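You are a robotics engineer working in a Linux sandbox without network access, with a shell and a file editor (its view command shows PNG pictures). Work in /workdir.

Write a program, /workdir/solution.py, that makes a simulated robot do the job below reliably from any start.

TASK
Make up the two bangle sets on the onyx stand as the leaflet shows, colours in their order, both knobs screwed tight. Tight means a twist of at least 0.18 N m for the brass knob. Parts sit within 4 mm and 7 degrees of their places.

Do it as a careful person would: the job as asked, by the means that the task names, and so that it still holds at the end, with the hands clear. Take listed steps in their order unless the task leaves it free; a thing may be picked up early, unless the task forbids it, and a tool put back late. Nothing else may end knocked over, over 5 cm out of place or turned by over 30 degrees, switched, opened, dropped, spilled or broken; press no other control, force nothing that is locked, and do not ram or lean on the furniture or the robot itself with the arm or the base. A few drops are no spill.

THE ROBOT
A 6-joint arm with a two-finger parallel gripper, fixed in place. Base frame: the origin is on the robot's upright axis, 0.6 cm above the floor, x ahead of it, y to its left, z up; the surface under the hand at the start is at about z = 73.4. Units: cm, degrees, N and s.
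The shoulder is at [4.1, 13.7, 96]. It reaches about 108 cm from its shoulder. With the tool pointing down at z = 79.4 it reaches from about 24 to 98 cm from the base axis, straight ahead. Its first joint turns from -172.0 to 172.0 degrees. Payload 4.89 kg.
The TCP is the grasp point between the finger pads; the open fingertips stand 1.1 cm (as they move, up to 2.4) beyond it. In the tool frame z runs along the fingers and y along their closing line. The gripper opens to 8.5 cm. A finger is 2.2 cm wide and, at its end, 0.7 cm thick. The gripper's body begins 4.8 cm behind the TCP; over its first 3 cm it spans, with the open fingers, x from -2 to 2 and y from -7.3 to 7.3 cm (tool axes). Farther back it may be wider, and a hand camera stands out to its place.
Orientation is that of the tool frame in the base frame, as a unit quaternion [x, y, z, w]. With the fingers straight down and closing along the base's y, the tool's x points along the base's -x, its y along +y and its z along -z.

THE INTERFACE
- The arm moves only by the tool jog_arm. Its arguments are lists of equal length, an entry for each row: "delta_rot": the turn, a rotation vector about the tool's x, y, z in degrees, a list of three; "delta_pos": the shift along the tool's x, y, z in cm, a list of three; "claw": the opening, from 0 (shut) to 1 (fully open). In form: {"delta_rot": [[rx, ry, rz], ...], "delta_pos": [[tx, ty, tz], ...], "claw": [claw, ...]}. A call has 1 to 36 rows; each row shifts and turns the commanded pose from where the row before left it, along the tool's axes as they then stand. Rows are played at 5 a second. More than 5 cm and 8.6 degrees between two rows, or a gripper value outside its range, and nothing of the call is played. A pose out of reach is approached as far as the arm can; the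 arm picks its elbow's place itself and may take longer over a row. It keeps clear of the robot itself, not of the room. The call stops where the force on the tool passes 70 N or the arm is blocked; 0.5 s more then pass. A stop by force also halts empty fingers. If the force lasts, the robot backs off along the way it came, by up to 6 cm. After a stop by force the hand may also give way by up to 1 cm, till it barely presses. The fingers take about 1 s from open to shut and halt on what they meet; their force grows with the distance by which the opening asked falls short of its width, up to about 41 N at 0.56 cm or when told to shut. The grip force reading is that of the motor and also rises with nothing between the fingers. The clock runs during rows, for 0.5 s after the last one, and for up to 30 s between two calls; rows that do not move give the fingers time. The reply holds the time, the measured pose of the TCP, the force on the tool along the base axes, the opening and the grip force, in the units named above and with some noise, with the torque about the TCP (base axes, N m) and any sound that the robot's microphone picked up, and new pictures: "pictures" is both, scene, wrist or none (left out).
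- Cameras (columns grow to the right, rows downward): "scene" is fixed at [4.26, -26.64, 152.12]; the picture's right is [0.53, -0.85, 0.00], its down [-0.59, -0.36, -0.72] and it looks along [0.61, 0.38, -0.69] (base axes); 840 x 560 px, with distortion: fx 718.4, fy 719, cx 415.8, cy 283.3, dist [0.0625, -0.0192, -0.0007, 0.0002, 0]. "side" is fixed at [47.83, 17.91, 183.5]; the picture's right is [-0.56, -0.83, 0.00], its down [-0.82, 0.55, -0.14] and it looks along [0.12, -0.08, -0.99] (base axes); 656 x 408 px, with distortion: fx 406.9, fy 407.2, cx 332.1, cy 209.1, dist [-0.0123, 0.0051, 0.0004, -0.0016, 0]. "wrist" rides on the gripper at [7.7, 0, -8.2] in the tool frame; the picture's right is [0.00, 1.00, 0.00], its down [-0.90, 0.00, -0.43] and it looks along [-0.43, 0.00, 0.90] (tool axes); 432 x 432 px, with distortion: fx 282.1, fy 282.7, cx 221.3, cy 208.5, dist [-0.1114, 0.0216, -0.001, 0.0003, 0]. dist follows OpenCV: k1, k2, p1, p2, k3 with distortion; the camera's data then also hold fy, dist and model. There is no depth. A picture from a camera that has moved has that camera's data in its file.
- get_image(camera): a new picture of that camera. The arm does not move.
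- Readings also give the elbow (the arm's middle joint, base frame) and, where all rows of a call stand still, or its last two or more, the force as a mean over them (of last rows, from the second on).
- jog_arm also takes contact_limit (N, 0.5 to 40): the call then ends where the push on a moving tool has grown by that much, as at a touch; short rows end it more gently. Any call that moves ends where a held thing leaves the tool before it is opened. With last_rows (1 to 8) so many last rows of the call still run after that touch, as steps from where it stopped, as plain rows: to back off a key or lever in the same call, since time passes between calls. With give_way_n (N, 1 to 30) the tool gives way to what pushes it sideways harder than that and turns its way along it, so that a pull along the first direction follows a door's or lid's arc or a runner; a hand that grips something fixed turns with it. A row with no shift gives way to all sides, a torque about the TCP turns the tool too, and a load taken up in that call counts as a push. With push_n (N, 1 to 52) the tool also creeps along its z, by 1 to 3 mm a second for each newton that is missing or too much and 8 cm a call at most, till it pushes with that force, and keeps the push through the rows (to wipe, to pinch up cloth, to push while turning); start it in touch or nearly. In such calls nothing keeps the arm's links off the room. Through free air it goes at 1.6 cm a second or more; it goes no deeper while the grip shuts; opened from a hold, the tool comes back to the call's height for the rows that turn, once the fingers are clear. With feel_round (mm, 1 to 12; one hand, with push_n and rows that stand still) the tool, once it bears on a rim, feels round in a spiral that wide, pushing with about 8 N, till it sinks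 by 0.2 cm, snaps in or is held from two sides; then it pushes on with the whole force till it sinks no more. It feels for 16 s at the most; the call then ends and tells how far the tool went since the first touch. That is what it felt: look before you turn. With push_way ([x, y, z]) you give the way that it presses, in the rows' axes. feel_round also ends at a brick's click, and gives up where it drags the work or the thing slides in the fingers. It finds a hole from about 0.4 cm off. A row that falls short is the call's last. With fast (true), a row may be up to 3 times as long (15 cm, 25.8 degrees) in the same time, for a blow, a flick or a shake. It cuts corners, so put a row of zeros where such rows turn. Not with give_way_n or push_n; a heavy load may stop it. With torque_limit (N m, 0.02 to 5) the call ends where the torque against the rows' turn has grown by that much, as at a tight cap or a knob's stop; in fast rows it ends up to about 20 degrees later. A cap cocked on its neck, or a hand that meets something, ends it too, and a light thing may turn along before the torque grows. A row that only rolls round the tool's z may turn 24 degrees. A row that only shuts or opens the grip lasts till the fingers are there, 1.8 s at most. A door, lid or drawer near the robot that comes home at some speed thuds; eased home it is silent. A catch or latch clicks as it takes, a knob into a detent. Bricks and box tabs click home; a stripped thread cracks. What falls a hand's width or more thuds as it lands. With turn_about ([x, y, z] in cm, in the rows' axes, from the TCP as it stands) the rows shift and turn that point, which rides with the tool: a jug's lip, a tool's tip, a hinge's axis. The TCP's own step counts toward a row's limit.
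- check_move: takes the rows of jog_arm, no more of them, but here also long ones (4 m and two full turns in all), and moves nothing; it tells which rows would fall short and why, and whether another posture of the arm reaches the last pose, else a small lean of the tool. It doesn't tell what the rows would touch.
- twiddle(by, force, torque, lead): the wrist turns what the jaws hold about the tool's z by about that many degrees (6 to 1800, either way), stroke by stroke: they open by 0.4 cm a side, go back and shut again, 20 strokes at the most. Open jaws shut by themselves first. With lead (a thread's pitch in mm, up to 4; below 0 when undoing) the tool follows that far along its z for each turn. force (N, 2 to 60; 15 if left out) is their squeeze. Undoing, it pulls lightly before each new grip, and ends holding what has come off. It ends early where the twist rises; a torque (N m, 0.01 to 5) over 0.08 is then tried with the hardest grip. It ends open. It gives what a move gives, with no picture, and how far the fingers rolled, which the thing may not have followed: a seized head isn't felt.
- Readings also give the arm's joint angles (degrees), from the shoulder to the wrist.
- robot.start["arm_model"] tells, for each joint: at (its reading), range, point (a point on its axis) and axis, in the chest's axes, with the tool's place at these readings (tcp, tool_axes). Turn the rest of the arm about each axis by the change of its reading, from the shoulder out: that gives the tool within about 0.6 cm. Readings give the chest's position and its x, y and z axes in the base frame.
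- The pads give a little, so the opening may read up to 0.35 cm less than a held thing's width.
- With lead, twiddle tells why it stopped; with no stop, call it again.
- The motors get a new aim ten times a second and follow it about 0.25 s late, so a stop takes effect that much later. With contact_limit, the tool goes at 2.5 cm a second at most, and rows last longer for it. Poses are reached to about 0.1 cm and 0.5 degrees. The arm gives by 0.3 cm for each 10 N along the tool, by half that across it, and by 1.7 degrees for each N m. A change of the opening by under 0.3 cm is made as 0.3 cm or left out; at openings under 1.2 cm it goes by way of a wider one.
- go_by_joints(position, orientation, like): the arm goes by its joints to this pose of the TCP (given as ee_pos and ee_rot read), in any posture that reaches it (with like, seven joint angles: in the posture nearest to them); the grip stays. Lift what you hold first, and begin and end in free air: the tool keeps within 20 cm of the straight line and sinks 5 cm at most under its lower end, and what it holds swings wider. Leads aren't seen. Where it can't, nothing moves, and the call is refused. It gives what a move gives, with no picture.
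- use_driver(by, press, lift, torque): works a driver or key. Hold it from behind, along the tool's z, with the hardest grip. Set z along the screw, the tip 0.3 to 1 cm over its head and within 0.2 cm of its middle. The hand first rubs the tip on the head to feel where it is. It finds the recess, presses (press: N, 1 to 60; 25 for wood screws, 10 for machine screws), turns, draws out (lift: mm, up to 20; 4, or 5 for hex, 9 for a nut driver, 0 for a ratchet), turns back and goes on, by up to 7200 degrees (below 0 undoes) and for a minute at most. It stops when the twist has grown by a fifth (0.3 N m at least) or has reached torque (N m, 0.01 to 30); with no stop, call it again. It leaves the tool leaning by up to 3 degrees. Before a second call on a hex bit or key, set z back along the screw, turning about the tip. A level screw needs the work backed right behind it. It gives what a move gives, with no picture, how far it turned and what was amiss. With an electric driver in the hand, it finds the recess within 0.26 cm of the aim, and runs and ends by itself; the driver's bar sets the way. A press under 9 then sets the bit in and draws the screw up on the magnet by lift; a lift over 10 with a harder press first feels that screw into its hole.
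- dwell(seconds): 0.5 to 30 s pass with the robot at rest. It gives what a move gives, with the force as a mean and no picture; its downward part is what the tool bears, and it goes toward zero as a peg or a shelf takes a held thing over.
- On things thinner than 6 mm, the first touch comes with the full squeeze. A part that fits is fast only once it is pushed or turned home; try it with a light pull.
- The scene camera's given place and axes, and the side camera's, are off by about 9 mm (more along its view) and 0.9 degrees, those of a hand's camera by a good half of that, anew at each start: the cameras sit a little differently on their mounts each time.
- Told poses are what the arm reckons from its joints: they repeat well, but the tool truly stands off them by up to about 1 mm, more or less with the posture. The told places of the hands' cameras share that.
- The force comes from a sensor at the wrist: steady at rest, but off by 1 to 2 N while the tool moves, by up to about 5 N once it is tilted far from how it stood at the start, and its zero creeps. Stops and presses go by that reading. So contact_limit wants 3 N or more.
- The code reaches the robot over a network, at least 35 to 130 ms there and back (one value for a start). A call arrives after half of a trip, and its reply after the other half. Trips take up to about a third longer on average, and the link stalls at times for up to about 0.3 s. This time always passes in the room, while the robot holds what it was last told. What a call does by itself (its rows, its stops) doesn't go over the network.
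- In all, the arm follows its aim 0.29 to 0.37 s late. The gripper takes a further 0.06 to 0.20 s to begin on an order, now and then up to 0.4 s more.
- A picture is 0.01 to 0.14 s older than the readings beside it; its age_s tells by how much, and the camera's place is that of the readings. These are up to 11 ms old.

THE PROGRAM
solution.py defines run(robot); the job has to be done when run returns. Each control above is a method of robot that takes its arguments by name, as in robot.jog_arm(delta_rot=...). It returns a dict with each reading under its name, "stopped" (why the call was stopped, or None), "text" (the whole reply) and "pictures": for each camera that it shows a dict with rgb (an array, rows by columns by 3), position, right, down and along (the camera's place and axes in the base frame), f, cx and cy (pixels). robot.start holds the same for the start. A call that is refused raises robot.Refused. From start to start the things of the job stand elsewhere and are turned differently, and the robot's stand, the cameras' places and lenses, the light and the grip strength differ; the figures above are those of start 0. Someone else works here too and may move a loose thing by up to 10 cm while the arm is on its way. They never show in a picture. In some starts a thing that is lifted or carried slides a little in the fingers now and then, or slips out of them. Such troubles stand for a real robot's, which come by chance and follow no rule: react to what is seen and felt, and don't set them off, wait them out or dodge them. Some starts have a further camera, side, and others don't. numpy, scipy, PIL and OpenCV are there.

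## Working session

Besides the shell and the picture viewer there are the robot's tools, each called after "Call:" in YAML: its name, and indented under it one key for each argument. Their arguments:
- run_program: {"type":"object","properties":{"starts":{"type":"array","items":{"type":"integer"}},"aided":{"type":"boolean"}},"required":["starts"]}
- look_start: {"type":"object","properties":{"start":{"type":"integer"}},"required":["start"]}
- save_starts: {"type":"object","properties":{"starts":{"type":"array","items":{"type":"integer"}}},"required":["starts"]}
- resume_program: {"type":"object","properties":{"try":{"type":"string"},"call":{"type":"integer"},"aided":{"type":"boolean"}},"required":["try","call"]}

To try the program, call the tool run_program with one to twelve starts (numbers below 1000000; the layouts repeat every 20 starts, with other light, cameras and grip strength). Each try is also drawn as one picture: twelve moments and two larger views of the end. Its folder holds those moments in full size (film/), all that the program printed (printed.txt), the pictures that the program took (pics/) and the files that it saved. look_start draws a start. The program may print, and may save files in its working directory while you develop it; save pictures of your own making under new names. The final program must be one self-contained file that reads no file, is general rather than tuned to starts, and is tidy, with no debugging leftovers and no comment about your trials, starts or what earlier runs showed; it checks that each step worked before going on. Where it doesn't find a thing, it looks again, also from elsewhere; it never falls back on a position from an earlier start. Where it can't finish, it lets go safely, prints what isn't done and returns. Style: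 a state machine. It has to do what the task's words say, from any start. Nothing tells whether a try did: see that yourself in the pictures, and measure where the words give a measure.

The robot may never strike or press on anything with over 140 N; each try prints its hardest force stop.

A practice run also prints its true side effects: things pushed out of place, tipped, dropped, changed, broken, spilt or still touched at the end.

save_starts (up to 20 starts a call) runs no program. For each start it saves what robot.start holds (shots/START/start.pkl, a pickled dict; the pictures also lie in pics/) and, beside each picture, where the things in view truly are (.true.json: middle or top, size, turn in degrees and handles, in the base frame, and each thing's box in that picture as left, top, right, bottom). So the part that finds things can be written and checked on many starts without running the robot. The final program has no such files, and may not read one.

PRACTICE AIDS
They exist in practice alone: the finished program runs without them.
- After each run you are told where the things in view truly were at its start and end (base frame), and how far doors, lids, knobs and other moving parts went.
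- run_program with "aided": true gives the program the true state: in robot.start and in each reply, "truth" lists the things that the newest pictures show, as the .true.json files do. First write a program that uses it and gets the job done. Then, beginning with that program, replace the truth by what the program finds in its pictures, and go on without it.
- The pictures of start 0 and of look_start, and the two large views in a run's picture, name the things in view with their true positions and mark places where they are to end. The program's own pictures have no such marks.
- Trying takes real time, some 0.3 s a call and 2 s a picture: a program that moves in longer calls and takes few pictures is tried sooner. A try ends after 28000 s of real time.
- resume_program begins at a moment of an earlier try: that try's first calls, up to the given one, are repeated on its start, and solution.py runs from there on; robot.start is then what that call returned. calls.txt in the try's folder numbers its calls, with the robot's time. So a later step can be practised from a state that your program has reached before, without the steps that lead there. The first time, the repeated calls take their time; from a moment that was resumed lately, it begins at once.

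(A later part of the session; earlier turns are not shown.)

View /workdir/v/leaf.png

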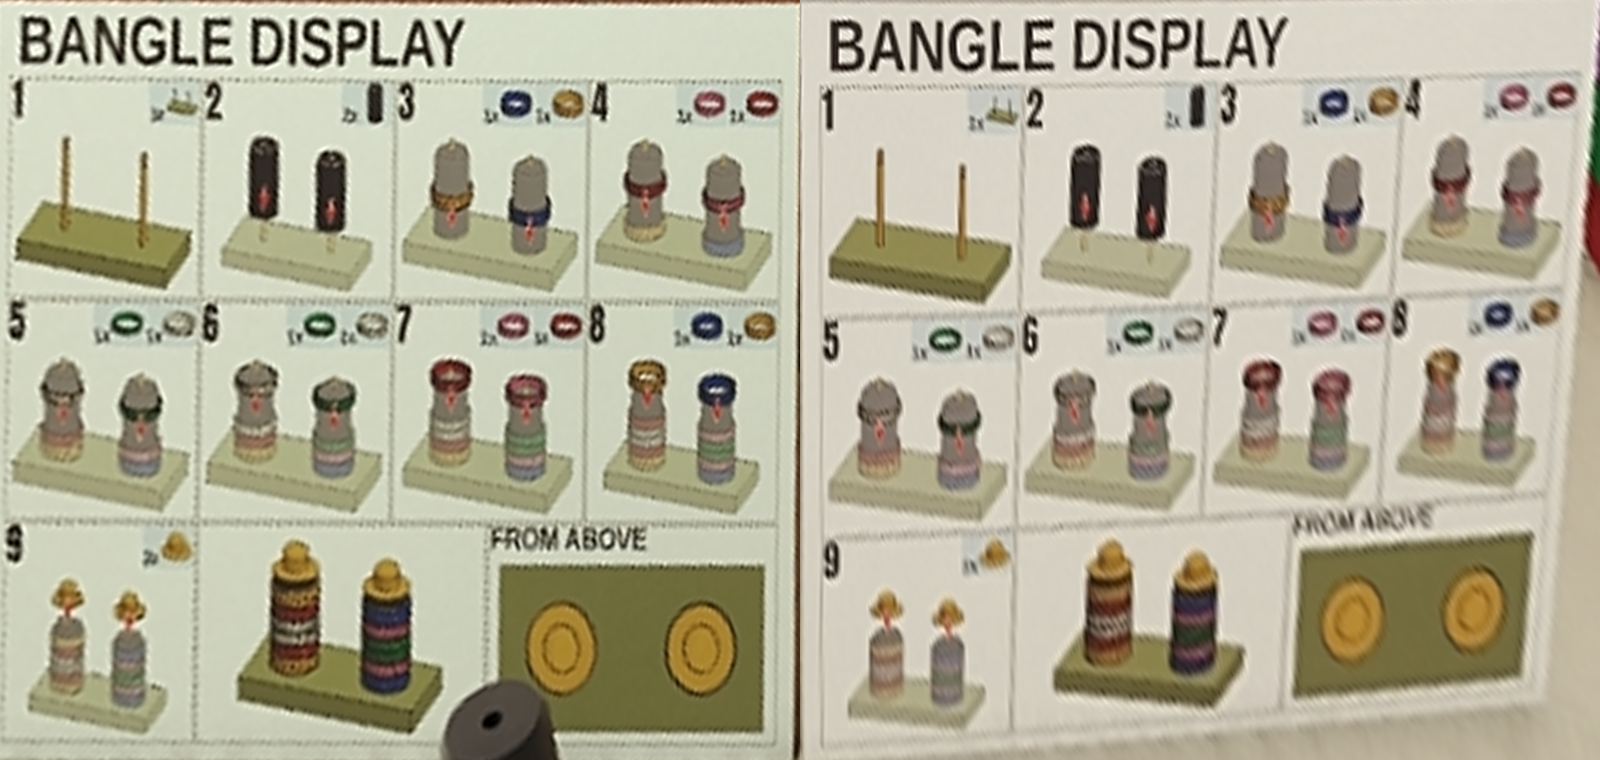

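Call:
look_start:
  start: 6

```text
time_s: 0.0
ee_pos: [55.92, -3.93, 107.66]
ee_rot: [0.0, 1.0, 0.0, 0.0]
force: [0.0, 0.0, 0.0]
moment: [0.0, 0.0, 0.0]
finger_gap: 8.51
grip_force: 0.1
joint angles: [-20.0, -0.5, 0.0, 100.3, 99.8, 90.0, -20.0]
elbow: [5.9, 0.82, 138.49]
chest position: [-0.01, 0.0, 96.01]
chest axes: [[1.0, 0.0, 0.0], [0.0, 1.0, 0.0], [0.0, 0.0, 1.0]]
pictures: runs/002_start6/pics/000_scene.png, runs/002_start6/pics/000_wrist.png, runs/002_start6/pics/000_side.png
```

View /workdir/runs/002_start6/pics/000_scene.png

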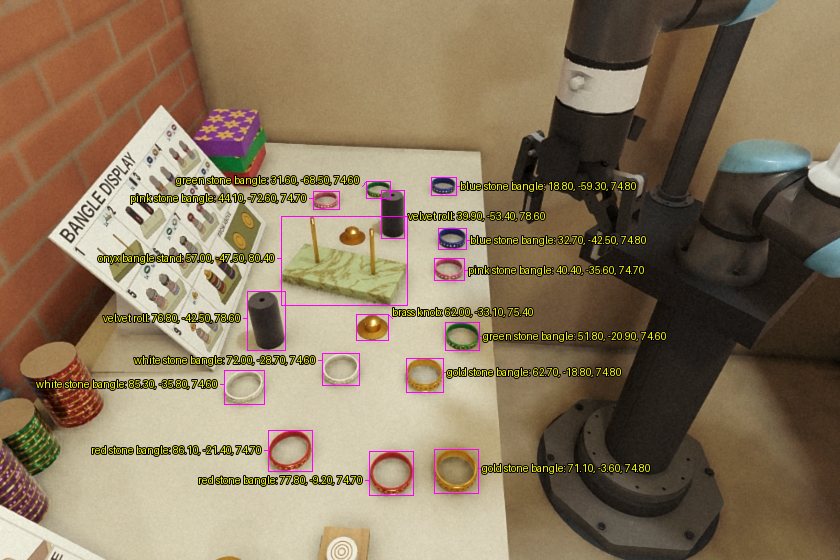

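```bash
cd /workdir; ls -R runs; python3 -c "
import cv2,numpy as np
for g in range(2):
    ims=[cv2.imread(f'shots/{i}/pics/000_side.png') for i in range(g*9+1,g*9+10)]
    cv2.imwrite(f'v/sd{g}.png',np.vstack([np.hstack(ims[k*3:k*3+3]) for k in range(3)]))
"
```

```text
runs:
002_start6

runs/002_start6:
pics

runs/002_start6/pics:
000_scene.json
000_scene.png
000_side.json
000_side.png
000_wrist.json
000_wrist.png
```

View /workdir/v/sd0.png

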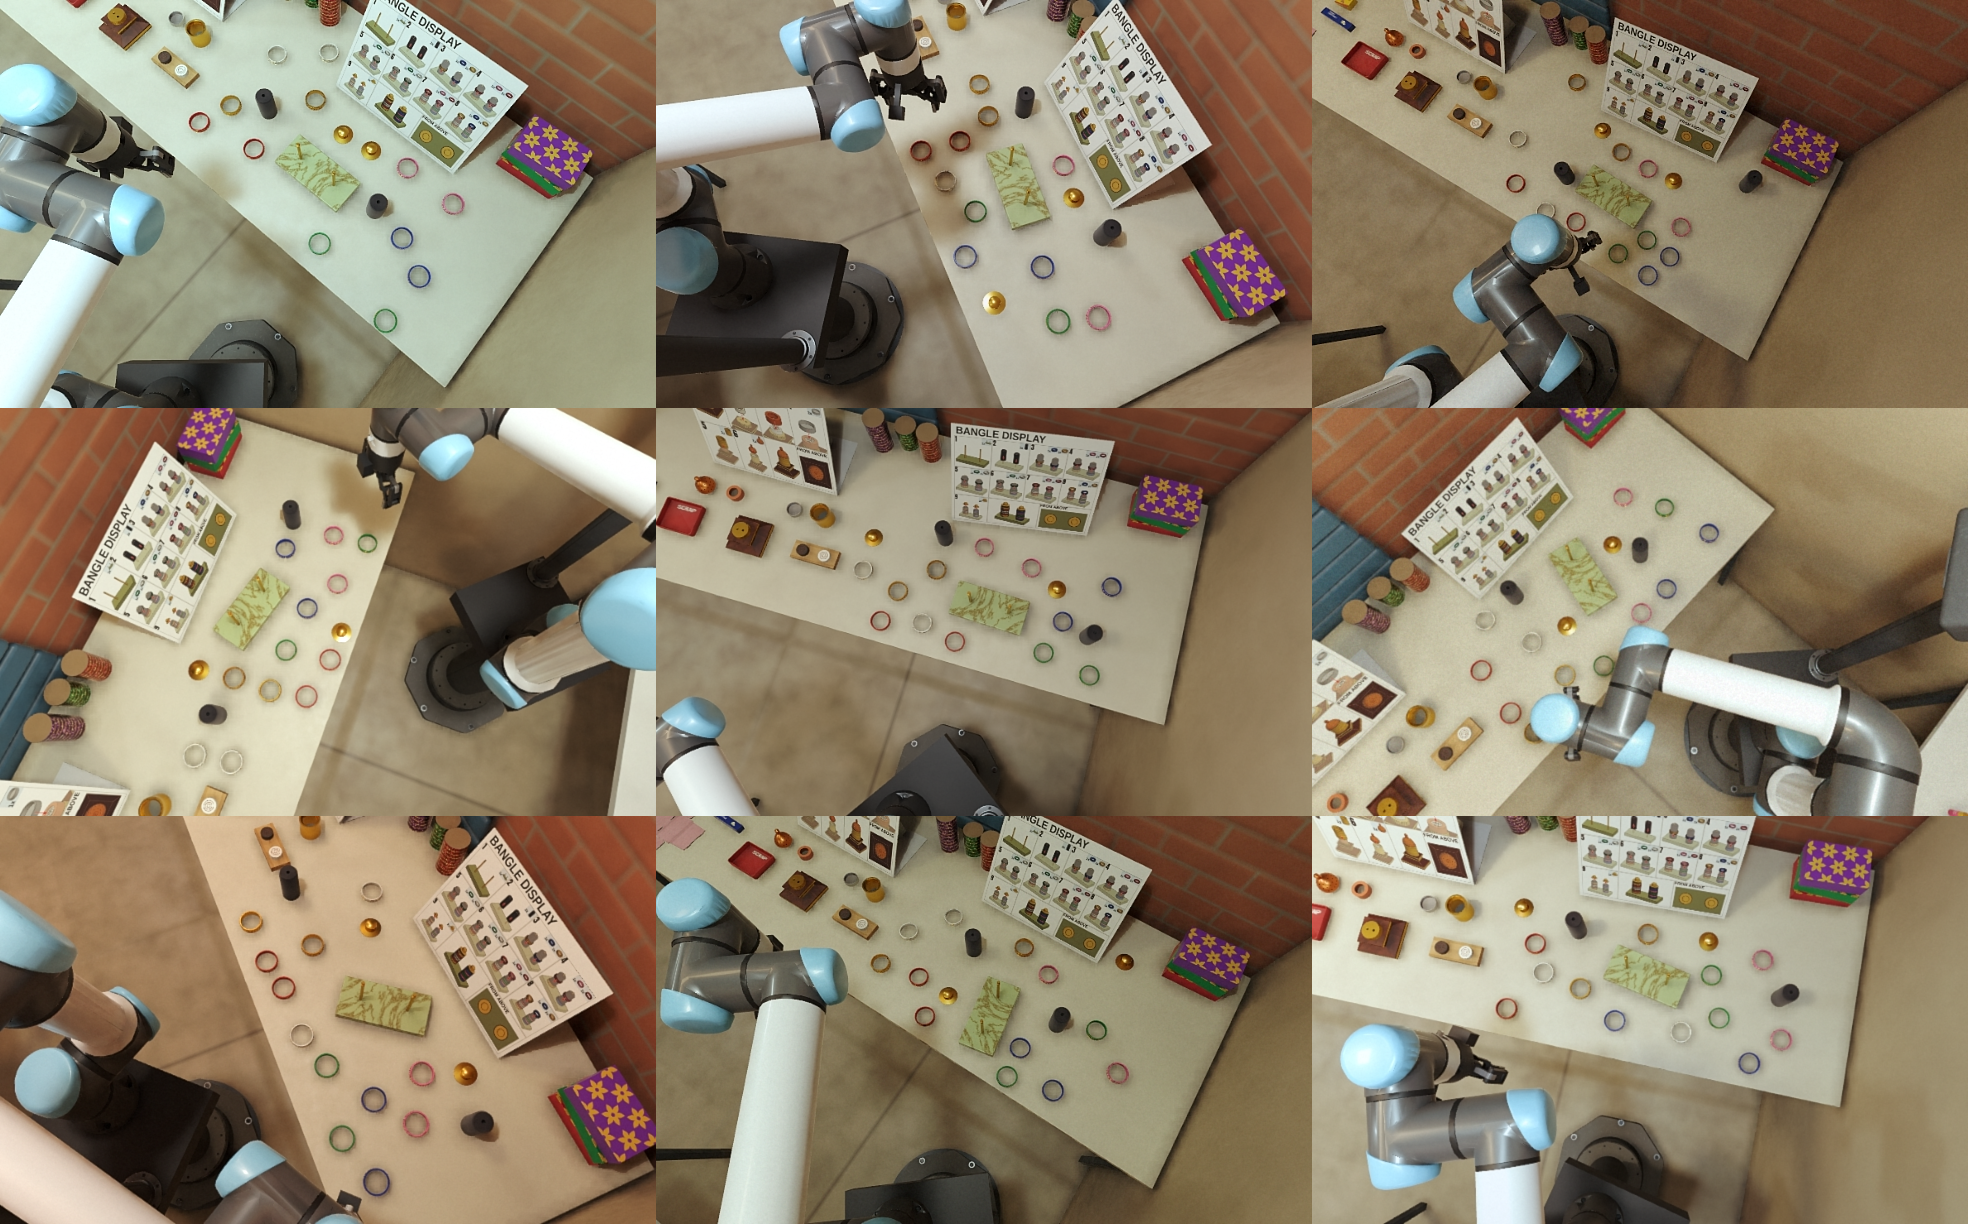

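```bash
cd /workdir; mkdir -p dev; cat > dev/base0.py <<'EOF'
import numpy as np, cv2, pickle
from scipy.spatial.transform import Rotation as Rot
LOG=[]
DOWN=Rot.from_quat([0,1,0,0])
def ori(yaw,lean=0):
    return Rot.from_euler('z',yaw,degrees=True)*Rot.from_euler('y',-lean,degrees=True)*DOWN
class A:
    def __init__(s,robot):
        s.r=robot; s.claw=1.0; s.up(robot.start,'start')
    def up(s,d,tag=''):
        s.d=d
        if 'ee_pos' in d:
            s.p=np.array(d['ee_pos']); s.R=Rot.from_quat(d['ee_rot'])
        LOG.append((tag,d)); return d
    def rows(s,p,R,step=4.8):
        p=np.array(p,float); rv=(s.R.inv()*R).as_rotvec(degrees=True)
        n=int(max(1,np.ceil(np.linalg.norm(p-s.p)/step),np.ceil(np.linalg.norm(rv)/8.4)))
        dp=[];dr=[];Rc=s.R
        for i in range(n):
            dp.append(Rc.inv().apply((p-s.p)/n).tolist()); dr.append((rv/n).tolist()); Rc=Rc*Rot.from_rotvec(rv/n,degrees=True)
        return dp,dr
    def go(s,p,R=None,step=4.8,tag='',**k):
        R=s.R if R is None else R
        dp,dr=s.rows(p,R,step)
        d=s.up(s.r.jog_arm(delta_rot=dr,delta_pos=dp,claw=[s.claw]*len(dp),**k),tag)
        print('go',tag,np.round(p,2),'err',np.round(s.p-p,2),np.round((s.R*R.inv()).as_rotvec(degrees=True),2),'F',d['force'],'gap',d['finger_gap'],d['stopped'],'t',d['time_s'])
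        return d
    def grip(s,w,n=1,tag='',**k):
        s.claw=w/8.5
        d=s.up(s.r.jog_arm(delta_rot=[[0,0,0]]*n,delta_pos=[[0,0,0]]*n,claw=[s.claw]*n,**k),tag)
        print('grip',w,d['finger_gap'],d['grip_force'],d['force'],d['moment'],d['ee_pos'],d['stopped'],'t',d['time_s'])
        return d
def save():
    pickle.dump(LOG,open('log.pkl','wb'))
EOF
cat > dev/e1.py <<'EOF'
def run(robot):
    a=A(robot)
    try:
        print(robot.start.keys()); print(robot.start['truth'] if not isinstance(robot.start['truth'],list) else robot.start['truth'][:2])
        d=robot.get_image(camera='wrist'); print(d.keys(), d['text'][:600]); a.up(d,'img')
        for i in range(3):
            d=a.grip(8.5); print(d['ee_rot'])
        print(d['text'][:900])
        def look(pt,dist,yaw,lean,tag):
            R=ori(yaw,lean); cam=np.array(pt)-dist*R.apply([-.43,0,.903])
            a.go(cam-R.apply([7.7,0,-8.2]),R,pictures='wrist',tag=tag)
        look([69.7,6.7,75],45,0,-25,'high')
        look([69.7,6.7,76],28,-10,-25,'stand')
        look([69.7,6.7,80],22,-10,0,'stand')
        look([69.7,6.7,80],22,-10,25,'stand')
        a.go([70,6,102],ori(0))
        look([101,4,89],27,-8,40,'leaf')
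        a.go([70,20,102],ori(0))
        a.go([68.4,28.8,84],ori(0),pictures='wrist',tag='white')
        a.go([68.4,28.8,78],ori(0),pictures='wrist',tag='white')
        a.go([76,26.1,78],ori(0),pictures='wrist',tag='gold')
        a.go([76,26.1,90],ori(0))
        a.go([87.4,25.8,87],ori(0),pictures='wrist',tag='roll')
        a.go([83.6,14.7,92],ori(-45))
        a.go([83.6,14.7,79],ori(-45),pictures='wrist',tag='knob')
        a.go([83.6,14.7,95],ori(-45))
        a.go([60,18,95],ori(0))
        a.go([60,18,78],ori(0))
        for w in [8.5,7.2,5.8,4.7,2.6,0]:
            a.grip(w,pictures='wrist',tag='gap')
            d=a.go([60,18,73.5],ori(0),step=0.2,contact_limit=4); print(d['text'][:400])
            a.go([60,18,78],ori(0))
    finally: save()
EOF
cat dev/base0.py dev/e1.py > solution.py
```

```text
(no output)
```

Call:
run_program:
  starts: [0]
  aided: true

```text
start 0: the program ran to its end; ended at 64 s after 39 calls; force stops 0; side effects: none; picture: runs/003_start0/film.png
truly, at the start (base frame, cm): onyx bangle stand middle [69.7, 6.7, 79.8], turned -100.0 degrees; velvet roll middle [87.4, 25.8, 78.0], turned -174.0 degrees; gold stone bangle middle [76.0, 26.1, 74.2], turned -94.0 degrees; red stone bangle middle [59.1, 28.8, 74.1], turned 146.0 degrees; white stone bangle middle [68.4, 28.8, 74.0], turned 5.0 degrees; white stone bangle middle [54.4, 6.3, 74.0], turned -113.0 degrees; red stone bangle middle [63.5, 47.1, 74.1], turned 155.0 degrees; gold stone bangle middle [74.7, 43.1, 74.2], turned 26.0 degrees; velvet roll middle [85.1, 0.9, 78.0], turned 98.0 degrees; blue stone bangle middle [74.0, -24.7, 74.2], turned 93.0 degrees; pink stone bangle middle [64.7, -20.1, 74.1], turned -112.0 degrees; green stone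 bangle middle [83.4, -11.7, 74.0], turned 138.0 degrees; green stone bangle middle [73.9, -12.0, 74.0], turned -91.0 degrees; pink stone bangle middle [83.1, -25.2, 74.1], turned -26.0 degrees; blue stone bangle middle [54.6, -15.2, 74.2], turned 77.0 degrees; brass knob middle [83.6, 14.7, 74.7], turned 46.0 degrees
truly, at the end (base frame, cm): onyx bangle stand middle [69.7, 6.7, 79.8], turned -100.0 degrees; velvet roll middle [87.4, 25.8, 78.0], turned -174.0 degrees; gold stone bangle middle [76.0, 26.1, 74.2], turned -94.0 degrees; red stone bangle middle [59.1, 28.8, 74.1], turned 146.0 degrees; white stone bangle middle [68.4, 28.8, 74.0], turned 5.0 degrees; white stone bangle middle [54.4, 6.3, 74.0], turned -113.0 degrees; red stone bangle middle [63.5, 47.1, 74.1], turned 155.0 degrees; gold stone bangle middle [74.7, 43.1, 74.2], turned 26.0 degrees; velvet roll middle [85.1, 0.9, 78.0], turned 98.0 degrees; blue stone bangle middle [74.0, -24.7, 74.2], turned 93.0 degrees; pink stone bangle middle [64.7, -20.1, 74.1], turned -112.0 degrees; green stone bangle middle [83.4, -11.7, 74.0], turned 138.0 degrees; green stone bangle middle [73.9, -12.0, 74.0], turned -91.0 degrees; pink stone bangle middle [83.1, -25.2, 74.1], turned -26.0 degrees; blue stone bangle middle [54.6, -15.2, 74.2], turned 77.0 degrees; brass knob middle [83.6, 14.7, 74.7], turned 46.0 degrees

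grip 4.7 4.73 0.0 [0.2, 0.2, -0.5] [-0.03, 0.03, -0.01] [60.0, 17.97, 78.02] None t 48.3
go  [60.  18.  73.5] err [ 0.   -0.03  2.08] [0.11 0.   0.  ] F [0.4, 0.3, 0.7] gap 4.73 stopped in row 14: the force on the tool changed by as much as was asked; the commanded pose now lies on the row's line, as far along as the tool got t 51.7
time_s: 51.7
ee_pos: [60.0, 17.97, 75.58]
ee_rot: [0.0, 1.0, 0.001, 0.0]
force: [0.4, 0.3, 0.7]
moment: [-0.01, 0.03, 0.02]
finger_gap: 4.73
grip_force: 0.0
joint angles: [4.8, 32.4, 0.0, 112.5, 144.9, 89.9, 4.8]
elbow: [28.7, 2.6, 131.9]
joints allow a turn about the tool's z of: [170.0, -180.0]
chest position: [0.01, 0.0, 95.99]
chest axes: [[1.0, 0.0, 0.0], [0.0, 1.0, 0.0], [0.0, 0.0, 1.0]]
sto
go  [60 18 78] err [-0.05  0.04 -0.01] [0.11 0.   0.  ] F [0.3, 0.1, -0.1] gap 4.73 None t 52.6
grip 2.6 2.64 0.0 [0.3, -0.2, -0.1] [0.03, 0.05, 0.0] [59.96, 18.03, 77.99] None t 53.9
go  [60.  18.  73.5] err [-0.05  0.06  2.31] [0.11 0.   0.  ] F [-0.2, 0.2, 0.8] gap 2.64 stopped in row 13: the force on the tool changed by as much as was asked; the commanded pose now lies on the row's line, as far along as the tool got t 57.1
time_s: 57.1
ee_pos: [59.95, 18.06, 75.81]
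ee_rot: [0.0, 1.0, 0.001, 0.0]
force: [-0.2, 0.2, 0.8]
moment: [-0.03, -0.02, 0.02]
finger_gap: 2.64
grip_force: 0.1
joint angles: [4.8, 32.1, 0.0, 112.5, 144.7, 89.9, 4.8]
elbow: [28.48, 2.6, 132.0]
joints allow a turn about the tool's z of: [170.0, -180.0]
chest position: [0.01, 0.0, 95.99]
chest axes: [[1.0, 0.0, 0.0], [0.0, 1.0, 0.0], [0.0, 0.0, 1.0]]
go  [60 18 78] err [-0.01 -0.05  0.01] [-0.34 -0.34  0.  ] F [0.1, -0.1, -0.6] gap 2.64 None t 58.0
grip 0 0.0 30.4 [-0.1, 0.1, -0.1] [-0.01, -0.01, 0.01] [60.01, 17.96, 77.98] None t 59.5
go  [60.  18.  73.5] err [-0.01 -0.05  2.33] [-0.34 -0.23  0.  ] F [-0.6, 0.4, 1.1] gap 0.0 stopped in row 14: the force on the tool changed by as much as was asked; the commanded pose now lies on the row's line, as far along as the tool got t 62.8
time_s: 62.8
ee_pos: [59.99, 17.95, 75.83]
ee_rot: [0.0, 1.0, -0.003, 0.002]
force: [-0.6, 0.4, 1.1]
moment: [-0.02, -0.05, 0.02]
finger_gap: 0.0
grip_force: 29.8
joint angles: [4.9, 32.1, 0.0, 112.6, 144.9, 90.3, 4.9]
elbow: [28.52, 2.59, 132.0]
joints allow a turn about the tool's z of: [170.0, -180.0]
chest position: [0.01, 0.0, 95.99]
chest axes: [[1.0, 0.0, 0.0], [0.0, 1.0, 0.0], [0.0, 0.0, 1
go  [60 18 78] err [0.   0.04 0.02] [0.11 0.   0.  ] F [0.2, 0.0, -0.6] gap 0.0 None t 63.7
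```

```bash
cd /workdir/runs/003_start0; ls . pics; head -c 4500 printed.txt; grep -E '^go .*73.5' printed.txt | cut -c1-100; python3 -c "
import cv2,numpy as np,pickle
L=pickle.load(open('log.pkl','rb'))
ims=[d['pictures']['wrist']['rgb'][...,::-1] for t,d in L[2:] if 'wrist' in d.get('pictures',{})]
print(len(ims))
cv2.imwrite('/workdir/v/a.png',np.vstack([np.hstack(ims[k*4:k*4+4]) for k in range(4)]))
"
```

```text
.:
calls.txt
film
film.png
log.pkl
pics
printed.txt
solution.py

pics:
000_scene.json
000_scene.png
000_side.json
000_side.png
000_wrist.json
000_wrist.png
001_wrist.json
001_wrist.png
005_wrist.json
005_wrist.png
006_wrist.json
006_wrist.png
008_wrist.json
008_wrist.png
009_wrist.json
009_wrist.png
011_wrist.json
011_wrist.png
014_wrist.json
014_wrist.png
015_wrist.json
015_wrist.png
016_wrist.json
016_wrist.png
019_wrist.json
019_wrist.png
021_wrist.json
021_wrist.png
026_wrist.json
026_wrist.png
031_wrist.json
031_wrist.png
035_wrist.json
035_wrist.png
039_wrist.json
039_wrist.png
043_wrist.json
043_wrist.png
047_wrist.json
047_wrist.png
dict_keys(['stopped', 'text', 'time_s', 'ee_pos', 'ee_rot', 'force', 'moment', 'finger_gap', 'grip_force', 'joint angles', 'elbow', 'chest position', 'chest axes', 'truth', 'pictures', 'arm_model'])
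[{'name': 'onyx bangle stand', 'centre': [69.7, 6.7, 79.8], 'size': [22.0, 10.5, 12.8], 'yaw': -100.0, 'tilt': 0, 'foot_top_z': [73.4, 86.2]}, {'name': 'velvet roll', 'centre': [87.4, 25.8, 78.0], 'size': [4.8, 4.7, 9.2], 'yaw': -174.0, 'tilt': 0, 'foot_top_z': [73.4, 82.6]}]
dict_keys(['stopped', 'text', 'taken', 'truth', 'pictures']) taken
grip 8.5 8.53 0.1 [-0.2, -0.1, 0.0] [0.02, -0.04, 0.0] [52.28, 20.13, 99.88] None t 1.0
[0.0, 1.0, 0.0, 0.0]
grip 8.5 8.53 0.1 [-0.1, 0.0, 0.1] [0.0, -0.01, 0.01] [52.28, 20.14, 99.88] None t 1.9
[0.0, 1.0, 0.0, 0.0]
grip 8.5 8.53 0.0 [-0.4, -0.4, -0.1] [0.04, -0.05, -0.01] [52.28, 20.14, 99.88] None t 2.7
[0.0, 1.0, 0.0, 0.0]
time_s: 2.7
ee_pos: [52.28, 20.14, 99.88]
ee_rot: [0.0, 1.0, 0.0, 0.0]
force: [-0.4, -0.4, -0.1]
mean force: [0.0, -0.07, -0.1]
moment: [0.04, -0.05, -0.01]
finger_gap: 8.53
grip_force: 0.0
joint angles: [8.1, 3.0, 0.0, 108.5, 111.5, 90.0, 8.1]
elbow: [8.11, 1.0, 138.4]
joints allow a turn about the tool's z of: [160.0, -180.0]
chest position: [0.01, 0.0, 95.99]
chest axes: [[1.0, 0.0, 0.0], [0.0, 1.0, 0.0], [0.0, 0.0, 1.0]]
go high [ 72.85   6.7  109.32] err [ 0.01  0.   -0.04] [ 0.14 -0.04  0.09] F [0.8, 0.1, 0.4] gap 8.53 None t 4.6
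go stand [72.94  6.13 93.32] err [-0.04 -0.05  0.03] [ 0.02  0.28 -0.11] F [0.7, 0.1, 0.3] gap 8.53 None t 6.2
go stand [67.97  7.01 91.67] err [-0.02 -0.06 -0.08] [ 0.08 -0.35  0.13] F [0.7, 0.2, 0.0] gap 8.53 None t 7.7
go stand [63.27  7.83 89.83] err [-0.    0.06  0.08] [-0.38  0.23  0.16] F [-0.8, 0.1, -0.2] gap 8.53 None t 8.9
go  [ 70   6 102] err [-0.02 -0.08 -0.03] [ 0.   -0.11 -0.23] F [0.3, 0.0, -0.3] gap 8.53 None t 10.4
go leaf [87.73  5.86 98.88] err [-0.05  0.03  0.06] [ 0.02  0.26 -0.06] F [-0.8, 0.1, 0.1] gap 8.53 None t 12.3
go  [ 70  20 102] err [ 0.03 -0.03  0.  ] [ 0.   -0.46 -0.23] F [-0.2, -0.1, -0.1] gap 8.53 None t 14.0
go white [68.4 28.8 84. ] err [-0.09  0.06 -0.03] [0.   0.   0.34] F [0.2, 0.1, 0.2] gap 8.53 None t 15.7
go white [68.4 28.8 78. ] err [-0.06 -0.01 -0.04] [ 0.    0.23 -0.23] F [0.3, -0.1, 0.3] gap 8.53 None t 16.8
go gold [76.  26.1 78. ] err [ 0.04 -0.07  0.04] [0.23 0.23 0.34] F [0.3, 0.5, 0.2] gap 8.53 None t 17.9
go  [76.  26.1 90. ] err [-0.06  0.12  0.03] [-0.23 -0.23 -0.11] F [-0.1, 0.1, -0.3] gap 8.53 None t 19.2
go roll [87.4 25.8 87. ] err [ 0.05 -0.07 -0.06] [-0.11  0.   -0.11] F [0.0, -0.1, -0.3] gap 8.53 None t 20.5
go  [83.6 14.7 92. ] err [-0.02  0.02 -0.02] [ 0.09  0.21 -0.03] F [0.2, 0.2, 0.1] gap 8.53 None t 22.6
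go knob [83.6 14.7 79. ] err [ 0.05  0.08 -0.01] [ 0.36 -0.03  0.08] F [0.1, -0.1, 0.4] gap 8.53 None t 23.9
go  [83.6 14.7 95. ] err [-0.04  0.    0.03] [-0.34 -0.23  0.08] F [0.0, 0.2, 0.3] gap 8.53 None t 25.4
go  [60 18 95] err [-0.02  0.    0.  ] [ 0.11 -0.34  0.  ] F [0.1, 0.0, 0.3] gap 8.53 None t 27.2
go  [60 18 78] err [-0.07  0.05  0.  ] [-0.23  0.57 -0.11] F [0.4, 0.2, 0.3] gap 8.53 None t 28.7
grip 8.5 8.53 0.0 [0.4, 0.6, 0.4] [-0.09, 0.06, 0.01] [59.91, 18.03, 78.0] None t 29.6
go  [60.  18.  73.5] err [-0.05  0.09  1.02] [ 0.    0.11 -0.11] F [0.1, 0.1, 1.0] gap 8.53 stopped in row 20: the force on the tool changed by as much as was asked; the commanded pose now lies on the row's line, as far along as the tool got t 34.1
time_s: 34.1
ee_pos: [59.95, 18.09, 74.52]
ee_rot: [0.001, 1.0, 0.0, -0.001]
force: [0.1, 0.1, 1.0]
moment: [0.01, 0.03, 0.01]
finger_gap: 8.53
grip_force: 0.3
joint angles: [4.9, 33.7, 0.0, 112.5, 146.1, 90.0, 5.0]
elbow: [29.51, 2.71, 131.3]
joints allow a turn about the tool's z of: [170.0, -180.0]
chest position: [0.01, 0.0, 95.99]
chest axes: [[1.0, 0.0, 0.0], [0.0, 1.0, 0.0], [0.0, 0.0, 1.0]
go  [60 18 78] err [ 0.03 -0.01  0.02] [ 0.11  0.11 -0.11] F [-0.2, 0.1, -0.3] gap 8.53 None t 35.0
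grip 7.2 7.25 0.1 [0.0, 0.0, -0.3] [0.0, 0.0, 0.0] [60.03, 18.0, 78.02] None t 36.3
go  [60.  18.  73.5] err [ 0.03 -0.01  1.48] [ 0.    0.11 -0.11] F [-0.5, 0.1, 0.9] gap 7.25 stopped in row 17: the force on the tool changed by as much as was asked; the commanded pose now lies on the row's line, as far along as the tool got t 40.3
time_s: 40.3
ee_pos: [60.03, 17.99, 74.98]
ee_rot: [0.001, 1.0, 0.0, -0.001]
force: [-0.5, 0.1, 0.9]
moment: [-0.01, -0.05, 0.0]
finger_gap: 7.25
grip_force: 0.0
joint angles: [4.8, 33.2, 0.0, 112.5, 145.6, 90.0,go  [60.  18.  73.5] err [-0.05  0.09  1.02] [ 0.    0.11 -0.11] F [0.1, 0.1, 1.0] gap 8.53 stopped 
go  [60.  18.  73.5] err [ 0.03 -0.01  1.48] [ 0.    0.11 -0.11] F [-0.5, 0.1, 0.9] gap 7.25 stopped
go  [60.  18.  73.5] err [ 0.01 -0.01  1.85] [0.11 0.   0.  ] F [0.0, 0.5, 1.2] gap 5.83 stopped in 
go  [60.  18.  73.5] err [ 0.   -0.03  2.08] [0.11 0.   0.  ] F [0.4, 0.3, 0.7] gap 4.73 stopped in 
go  [60.  18.  73.5] err [-0.05  0.06  2.31] [0.11 0.   0.  ] F [-0.2, 0.2, 0.8] gap 2.64 stopped in
go  [60.  18.  73.5] err [-0.01 -0.05  2.33] [-0.34 -0.23  0.  ] F [-0.6, 0.4, 1.1] gap 0.0 stopped 
16
```

View /workdir/v/a.png

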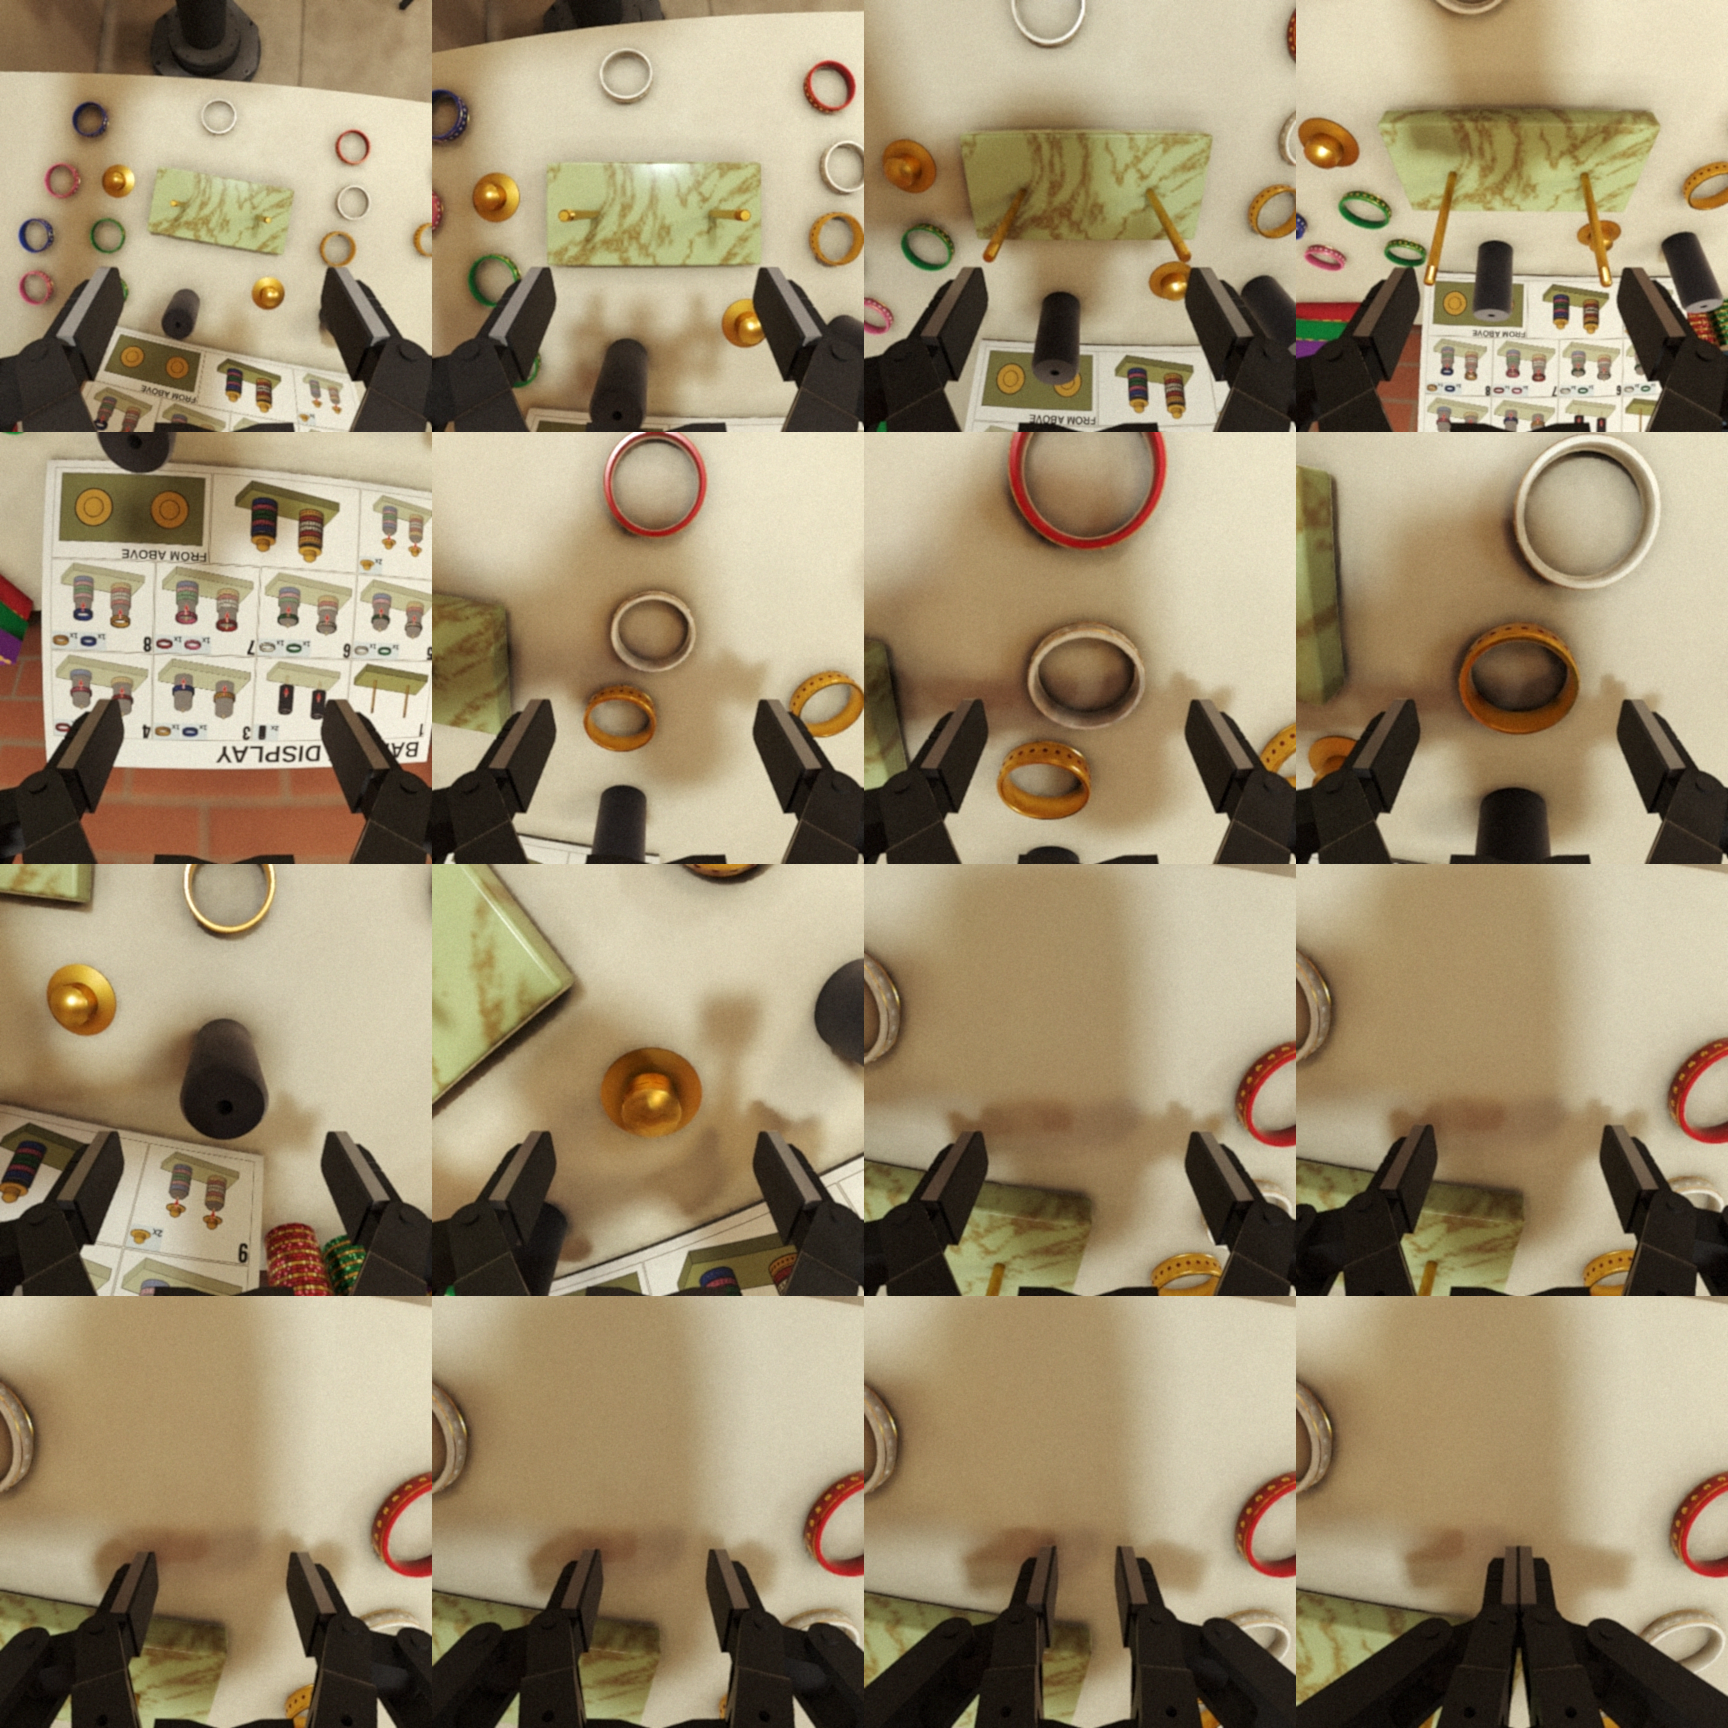

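```bash
cd /workdir; cat > dev/e2.py <<'EOF'
def run(robot):
    a=A(robot)
    try:
        def look(pt,dist,yaw,lean,tag,up=0):
            R=ori(yaw,lean); ax=Rot.from_euler('y',up,degrees=True).apply([-.43,0,.903]); cam=np.array(pt)-dist*R.apply(ax)
            a.go(cam-R.apply([7.7,0,-8.2]),R,pictures='wrist',tag=tag)
        S=np.array([69.7,6.7,76])
        for yaw,lean,dist in [(0,-20,30),(-80,-15,27),(-150,-10,27),(-40,10,27),(40,0,34),(90,-20,27),(150,0,27),(20,20,27)]:
            look(S,dist,yaw,lean,'cal',8)
        u=np.array([np.cos(np.radians(-100)),np.sin(np.radians(-100)),0])
        P=S-6*u
        a.go([P[0],P[1],90],ori(0),pictures='wrist',tag='post')
        a.go([P[0],P[1],84],ori(0),pictures='wrist',tag='post')
        a.go([P[0]+1,P[1],83.5],ori(0,45),pictures='wrist',tag='post')
        a.go([P[0]-5,P[1],81],ori(0,55),pictures='wrist',tag='post')
        a.go([P[0]-5,P[1],92],ori(0,40))
        a.go([83.6,14.7,92],ori(-50,35))
        a.go([83.6,14.7,77],ori(-50,35),pictures='wrist',tag='knob')
        a.go([83.6,14.7,77],ori(-50,0),pictures='wrist',tag='knob')
        a.go([83.6,14.7,92],ori(-20,0))
        a.go([87.4,25.8,90],ori(10,20))
        a.go([87.4,25.8,82],ori(10,40),pictures='wrist',tag='roll')
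        a.go([87.4,25.8,82],ori(10,0),pictures='wrist',tag='roll')
        a.go([87.4,25.8,90],ori(10,0))
        a.go([59.1,28.8,90],ori(10,20))
        a.go([59.1,28.8,76.5],ori(10,50),pictures='wrist',tag='red')
        a.go([65.1,29.8,77.5],ori(10,0),pictures='wrist',tag='red')
        a.go([68.4,28.8,76.5],ori(10,50),pictures='wrist',tag='white')
        a.go([68.4,28.8,90],ori(10,0))
    finally: save()
EOF
cat dev/base0.py dev/e2.py > solution.py
```

```text
(no output)
```

Call:
run_program:
  starts: [0]
  aided: true

```text
start 0: the program ran to its end; ended at 51 s after 26 calls; force stops 0; side effects: none; picture: runs/004_start0/film.png
truly, at the start (base frame, cm): onyx bangle stand middle [69.7, 6.7, 79.8], turned -100.0 degrees; velvet roll middle [87.4, 25.8, 78.0], turned -174.0 degrees; gold stone bangle middle [76.0, 26.1, 74.2], turned -94.0 degrees; red stone bangle middle [59.1, 28.8, 74.1], turned 146.0 degrees; white stone bangle middle [68.4, 28.8, 74.0], turned 5.0 degrees; white stone bangle middle [54.4, 6.3, 74.0], turned -113.0 degrees; red stone bangle middle [63.5, 47.1, 74.1], turned 155.0 degrees; gold stone bangle middle [74.7, 43.1, 74.2], turned 26.0 degrees; velvet roll middle [85.1, 0.9, 78.0], turned 98.0 degrees; blue stone bangle middle [74.0, -24.7, 74.2], turned 93.0 degrees; pink stone bangle middle [64.7, -20.1, 74.1], turned -112.0 degrees; green stone bangle middle [83.4, -11.7, 74.0], turned 138.0 degrees; green stone bangle middle [73.9, -12.0, 74.0], turned -91.0 degrees; pink stone bangle middle [83.1, -25.2, 74.1], turned -26.0 degrees; blue stone bangle middle [54.6, -15.2, 74.2], turned 77.0 degrees; brass knob middle [83.6, 14.7, 74.7], turned 46.0 degrees
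truly, at the end (base frame, cm): onyx bangle stand middle [69.7, 6.7, 79.8], turned -100.0 degrees; velvet roll middle [87.4, 25.8, 78.0], turned -174.0 degrees; gold stone bangle middle [76.0, 26.1, 74.2], turned -94.0 degrees; red stone bangle middle [59.1, 28.8, 74.1], turned 146.0 degrees; white stone bangle middle [68.4, 28.8, 74.0], turned 5.0 degrees; white stone bangle middle [54.4, 6.3, 74.0], turned -113.0 degrees; red stone bangle middle [63.5, 47.1, 74.1], turned 155.0 degrees; gold stone bangle middle [74.7, 43.1, 74.2], turned 26.0 degrees; velvet roll middle [85.1, 0.9, 78.0], turned 98.0 degrees; blue stone bangle middle [74.0, -24.7, 74.2], turned 93.0 degrees; pink stone bangle middle [64.7, -20.1, 74.1], turned -112.0 degrees; green stone bangle middle [83.4, -11.7, 74.0], turned 138.0 degrees; green stone bangle middle [73.9, -12.0, 74.0], turned -91.0 degrees; pink stone bangle middle [83.1, -25.2, 74.1], turned -26.0 degrees; blue stone bangle middle [54.6, -15.2, 74.2], turned 77.0 degrees; brass knob middle [83.6, 14.7, 74.7], turned 46.0 degrees
cal [67.06  8.92 93.22] err [-0.06  0.04  0.06] [-0.03 -0.24  0.45] F [-0.2, 0.0, -0.1] gap 8.53 None t 10.6
go cal [ 67.78   5.09 100.24] err [ 0.01 -0.03 -0.03] [-0.15  0.07 -0.27] F [0.1, 0.1, -0.3] gap 8.53 None t 13.3
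go cal [69.7  12.33 92.64] err [ 0.01 -0.03 -0.05] [0.13 0.2  0.21] F [-0.3, 0.4, 0.6] gap 8.53 None t 15.4
go cal [70.05  6.5  93.56] err [0.   0.06 0.05] [-0.11  0.03 -0.27] F [0.4, 0.6, 0.1] gap 8.53 None t 17.8
go cal [63.7   4.52 92.36] err [-0.02  0.    0.04] [ 0.23 -0.21  0.16] F [0.0, -0.1, 0.1] gap 8.53 None t 21.6
go post [70.74 12.61 90.  ] err [ 0.02 -0.04 -0.08] [-0.34  0.11 -0.23] F [0.2, -0.3, 0.2] gap 8.53 None t 23.2
go post [70.74 12.61 84.  ] err [-0.    0.05  0.05] [0.23 0.23 0.34] F [-0.2, 0.4, 0.5] gap 8.53 None t 24.6
go post [71.74 12.61 83.5 ] err [-0.01 -0.09  0.05] [ 0.04 -0.03 -0.11] F [-1.0, 0.1, 0.1] gap 8.53 None t 26.4
go post [65.74 12.61 81.  ] err [ 0.04  0.03 -0.04] [ 0.05 -0.18 -0.1 ] F [-0.8, 0.1, -0.2] gap 8.53 None t 27.5
go  [65.74 12.61 92.  ] err [-0.01 -0.02  0.01] [-0.11  0.01 -0.04] F [-0.3, -0.1, -0.4] gap 8.53 None t 28.8
go  [83.6 14.7 92. ] err [-0.06  0.06  0.01] [ 0.    0.17 -0.16] F [-1.7, 0.7, 0.0] gap 8.53 None t 30.7
go knob [83.6 14.7 77. ] err [ 0.12 -0.01 -0.08] [-0.04  0.07 -0.15] F [-1.2, 0.6, 0.6] gap 8.53 None t 32.2
go knob [83.6 14.7 77. ] err [-0.03  0.01  0.05] [ 0.06 -0.41  0.2 ] F [0.2, -0.1, 0.1] gap 8.53 None t 34.0
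go  [83.6 14.7 92. ] err [ 0.03 -0.05  0.02] [-0.07  0.25  0.08] F [-0.1, -0.1, -0.1] gap 8.53 None t 35.5
go  [87.4 25.8 90. ] err [ 0.    0.03 -0.09] [ 0.01  0.11 -0.21] F [0.1, -0.3, -0.1] gap 8.53 None t 37.2
go roll [87.4 25.8 82. ] err [ 0.07 -0.01  0.06] [ 0.13 -0.02  0.06] F [-0.5, -0.2, -0.1] gap 8.53 None t 38.5
go roll [87.4 25.8 82. ] err [-0.04 -0.04 -0.04] [-0.09 -0.24  0.1 ] F [-0.1, 0.3, -0.1] gap 8.53 None t 40.2
go  [87.4 25.8 90. ] err [0.01 0.03 0.02] [-0.09 -0.24  0.1 ] F [0.2, -0.3, -0.1] gap 8.53 None t 41.4
go  [59.1 28.8 90. ] err [ 0.   -0.02  0.2 ] [0.03 0.47 0.15] F [0.0, 0.0, 0.0] gap 8.53 None t 43.4
go red [59.1 28.8 76.5] err [-0.02 -0.01  0.01] [ 0.09 -0.24 -0.1 ] F [-0.1, -0.4, 0.2] gap 8.53 None t 44.9
go red [65.1 29.8 77.5] err [ 0.1   0.04 -0.08] [-0.25  0.21 -0.24] F [-0.6, -0.2, -0.1] gap 8.53 None t 46.8
go white [68.4 28.8 76.5] err [-0.07  0.03  0.07] [0.11 0.12 0.06] F [-0.7, -0.3, -0.2] gap 8.53 None t 48.7
go  [68.4 28.8 90. ] err [-0.05 -0.07  0.04] [ 0.25 -0.21 -0.24] F [-0.2, 0.0, -0.4] gap 8.53 None t 50.6
```

```bash
cd /workdir; cat > dev/ut.py <<'EOF'
import numpy as np, cv2, pickle
def tile(ims,n,path,rgb=True):
    h=max(i.shape[0] for i in ims); w=max(i.shape[1] for i in ims)
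    out=np.zeros((h*((len(ims)+n-1)//n),w*n,3),np.uint8)
    for k,i in enumerate(ims):
        if i.ndim==2: i=np.dstack([i]*3)
        out[h*(k//n):h*(k//n)+i.shape[0],w*(k%n):w*(k%n)+i.shape[1]]=np.clip(i,0,255)
    cv2.imwrite(path,out[...,::-1] if rgb else out)
EOF
cd dev; python3 -c "
from ut import *
L=pickle.load(open('../runs/004_start0/log.pkl','rb'))
ims=[d['pictures']['wrist']['rgb'] for t,d in L[1:] if 'wrist' in d.get('pictures',{}) and t!='cal']
tile(ims,4,'../v/a.png')
"
```

```text
(no output)
```

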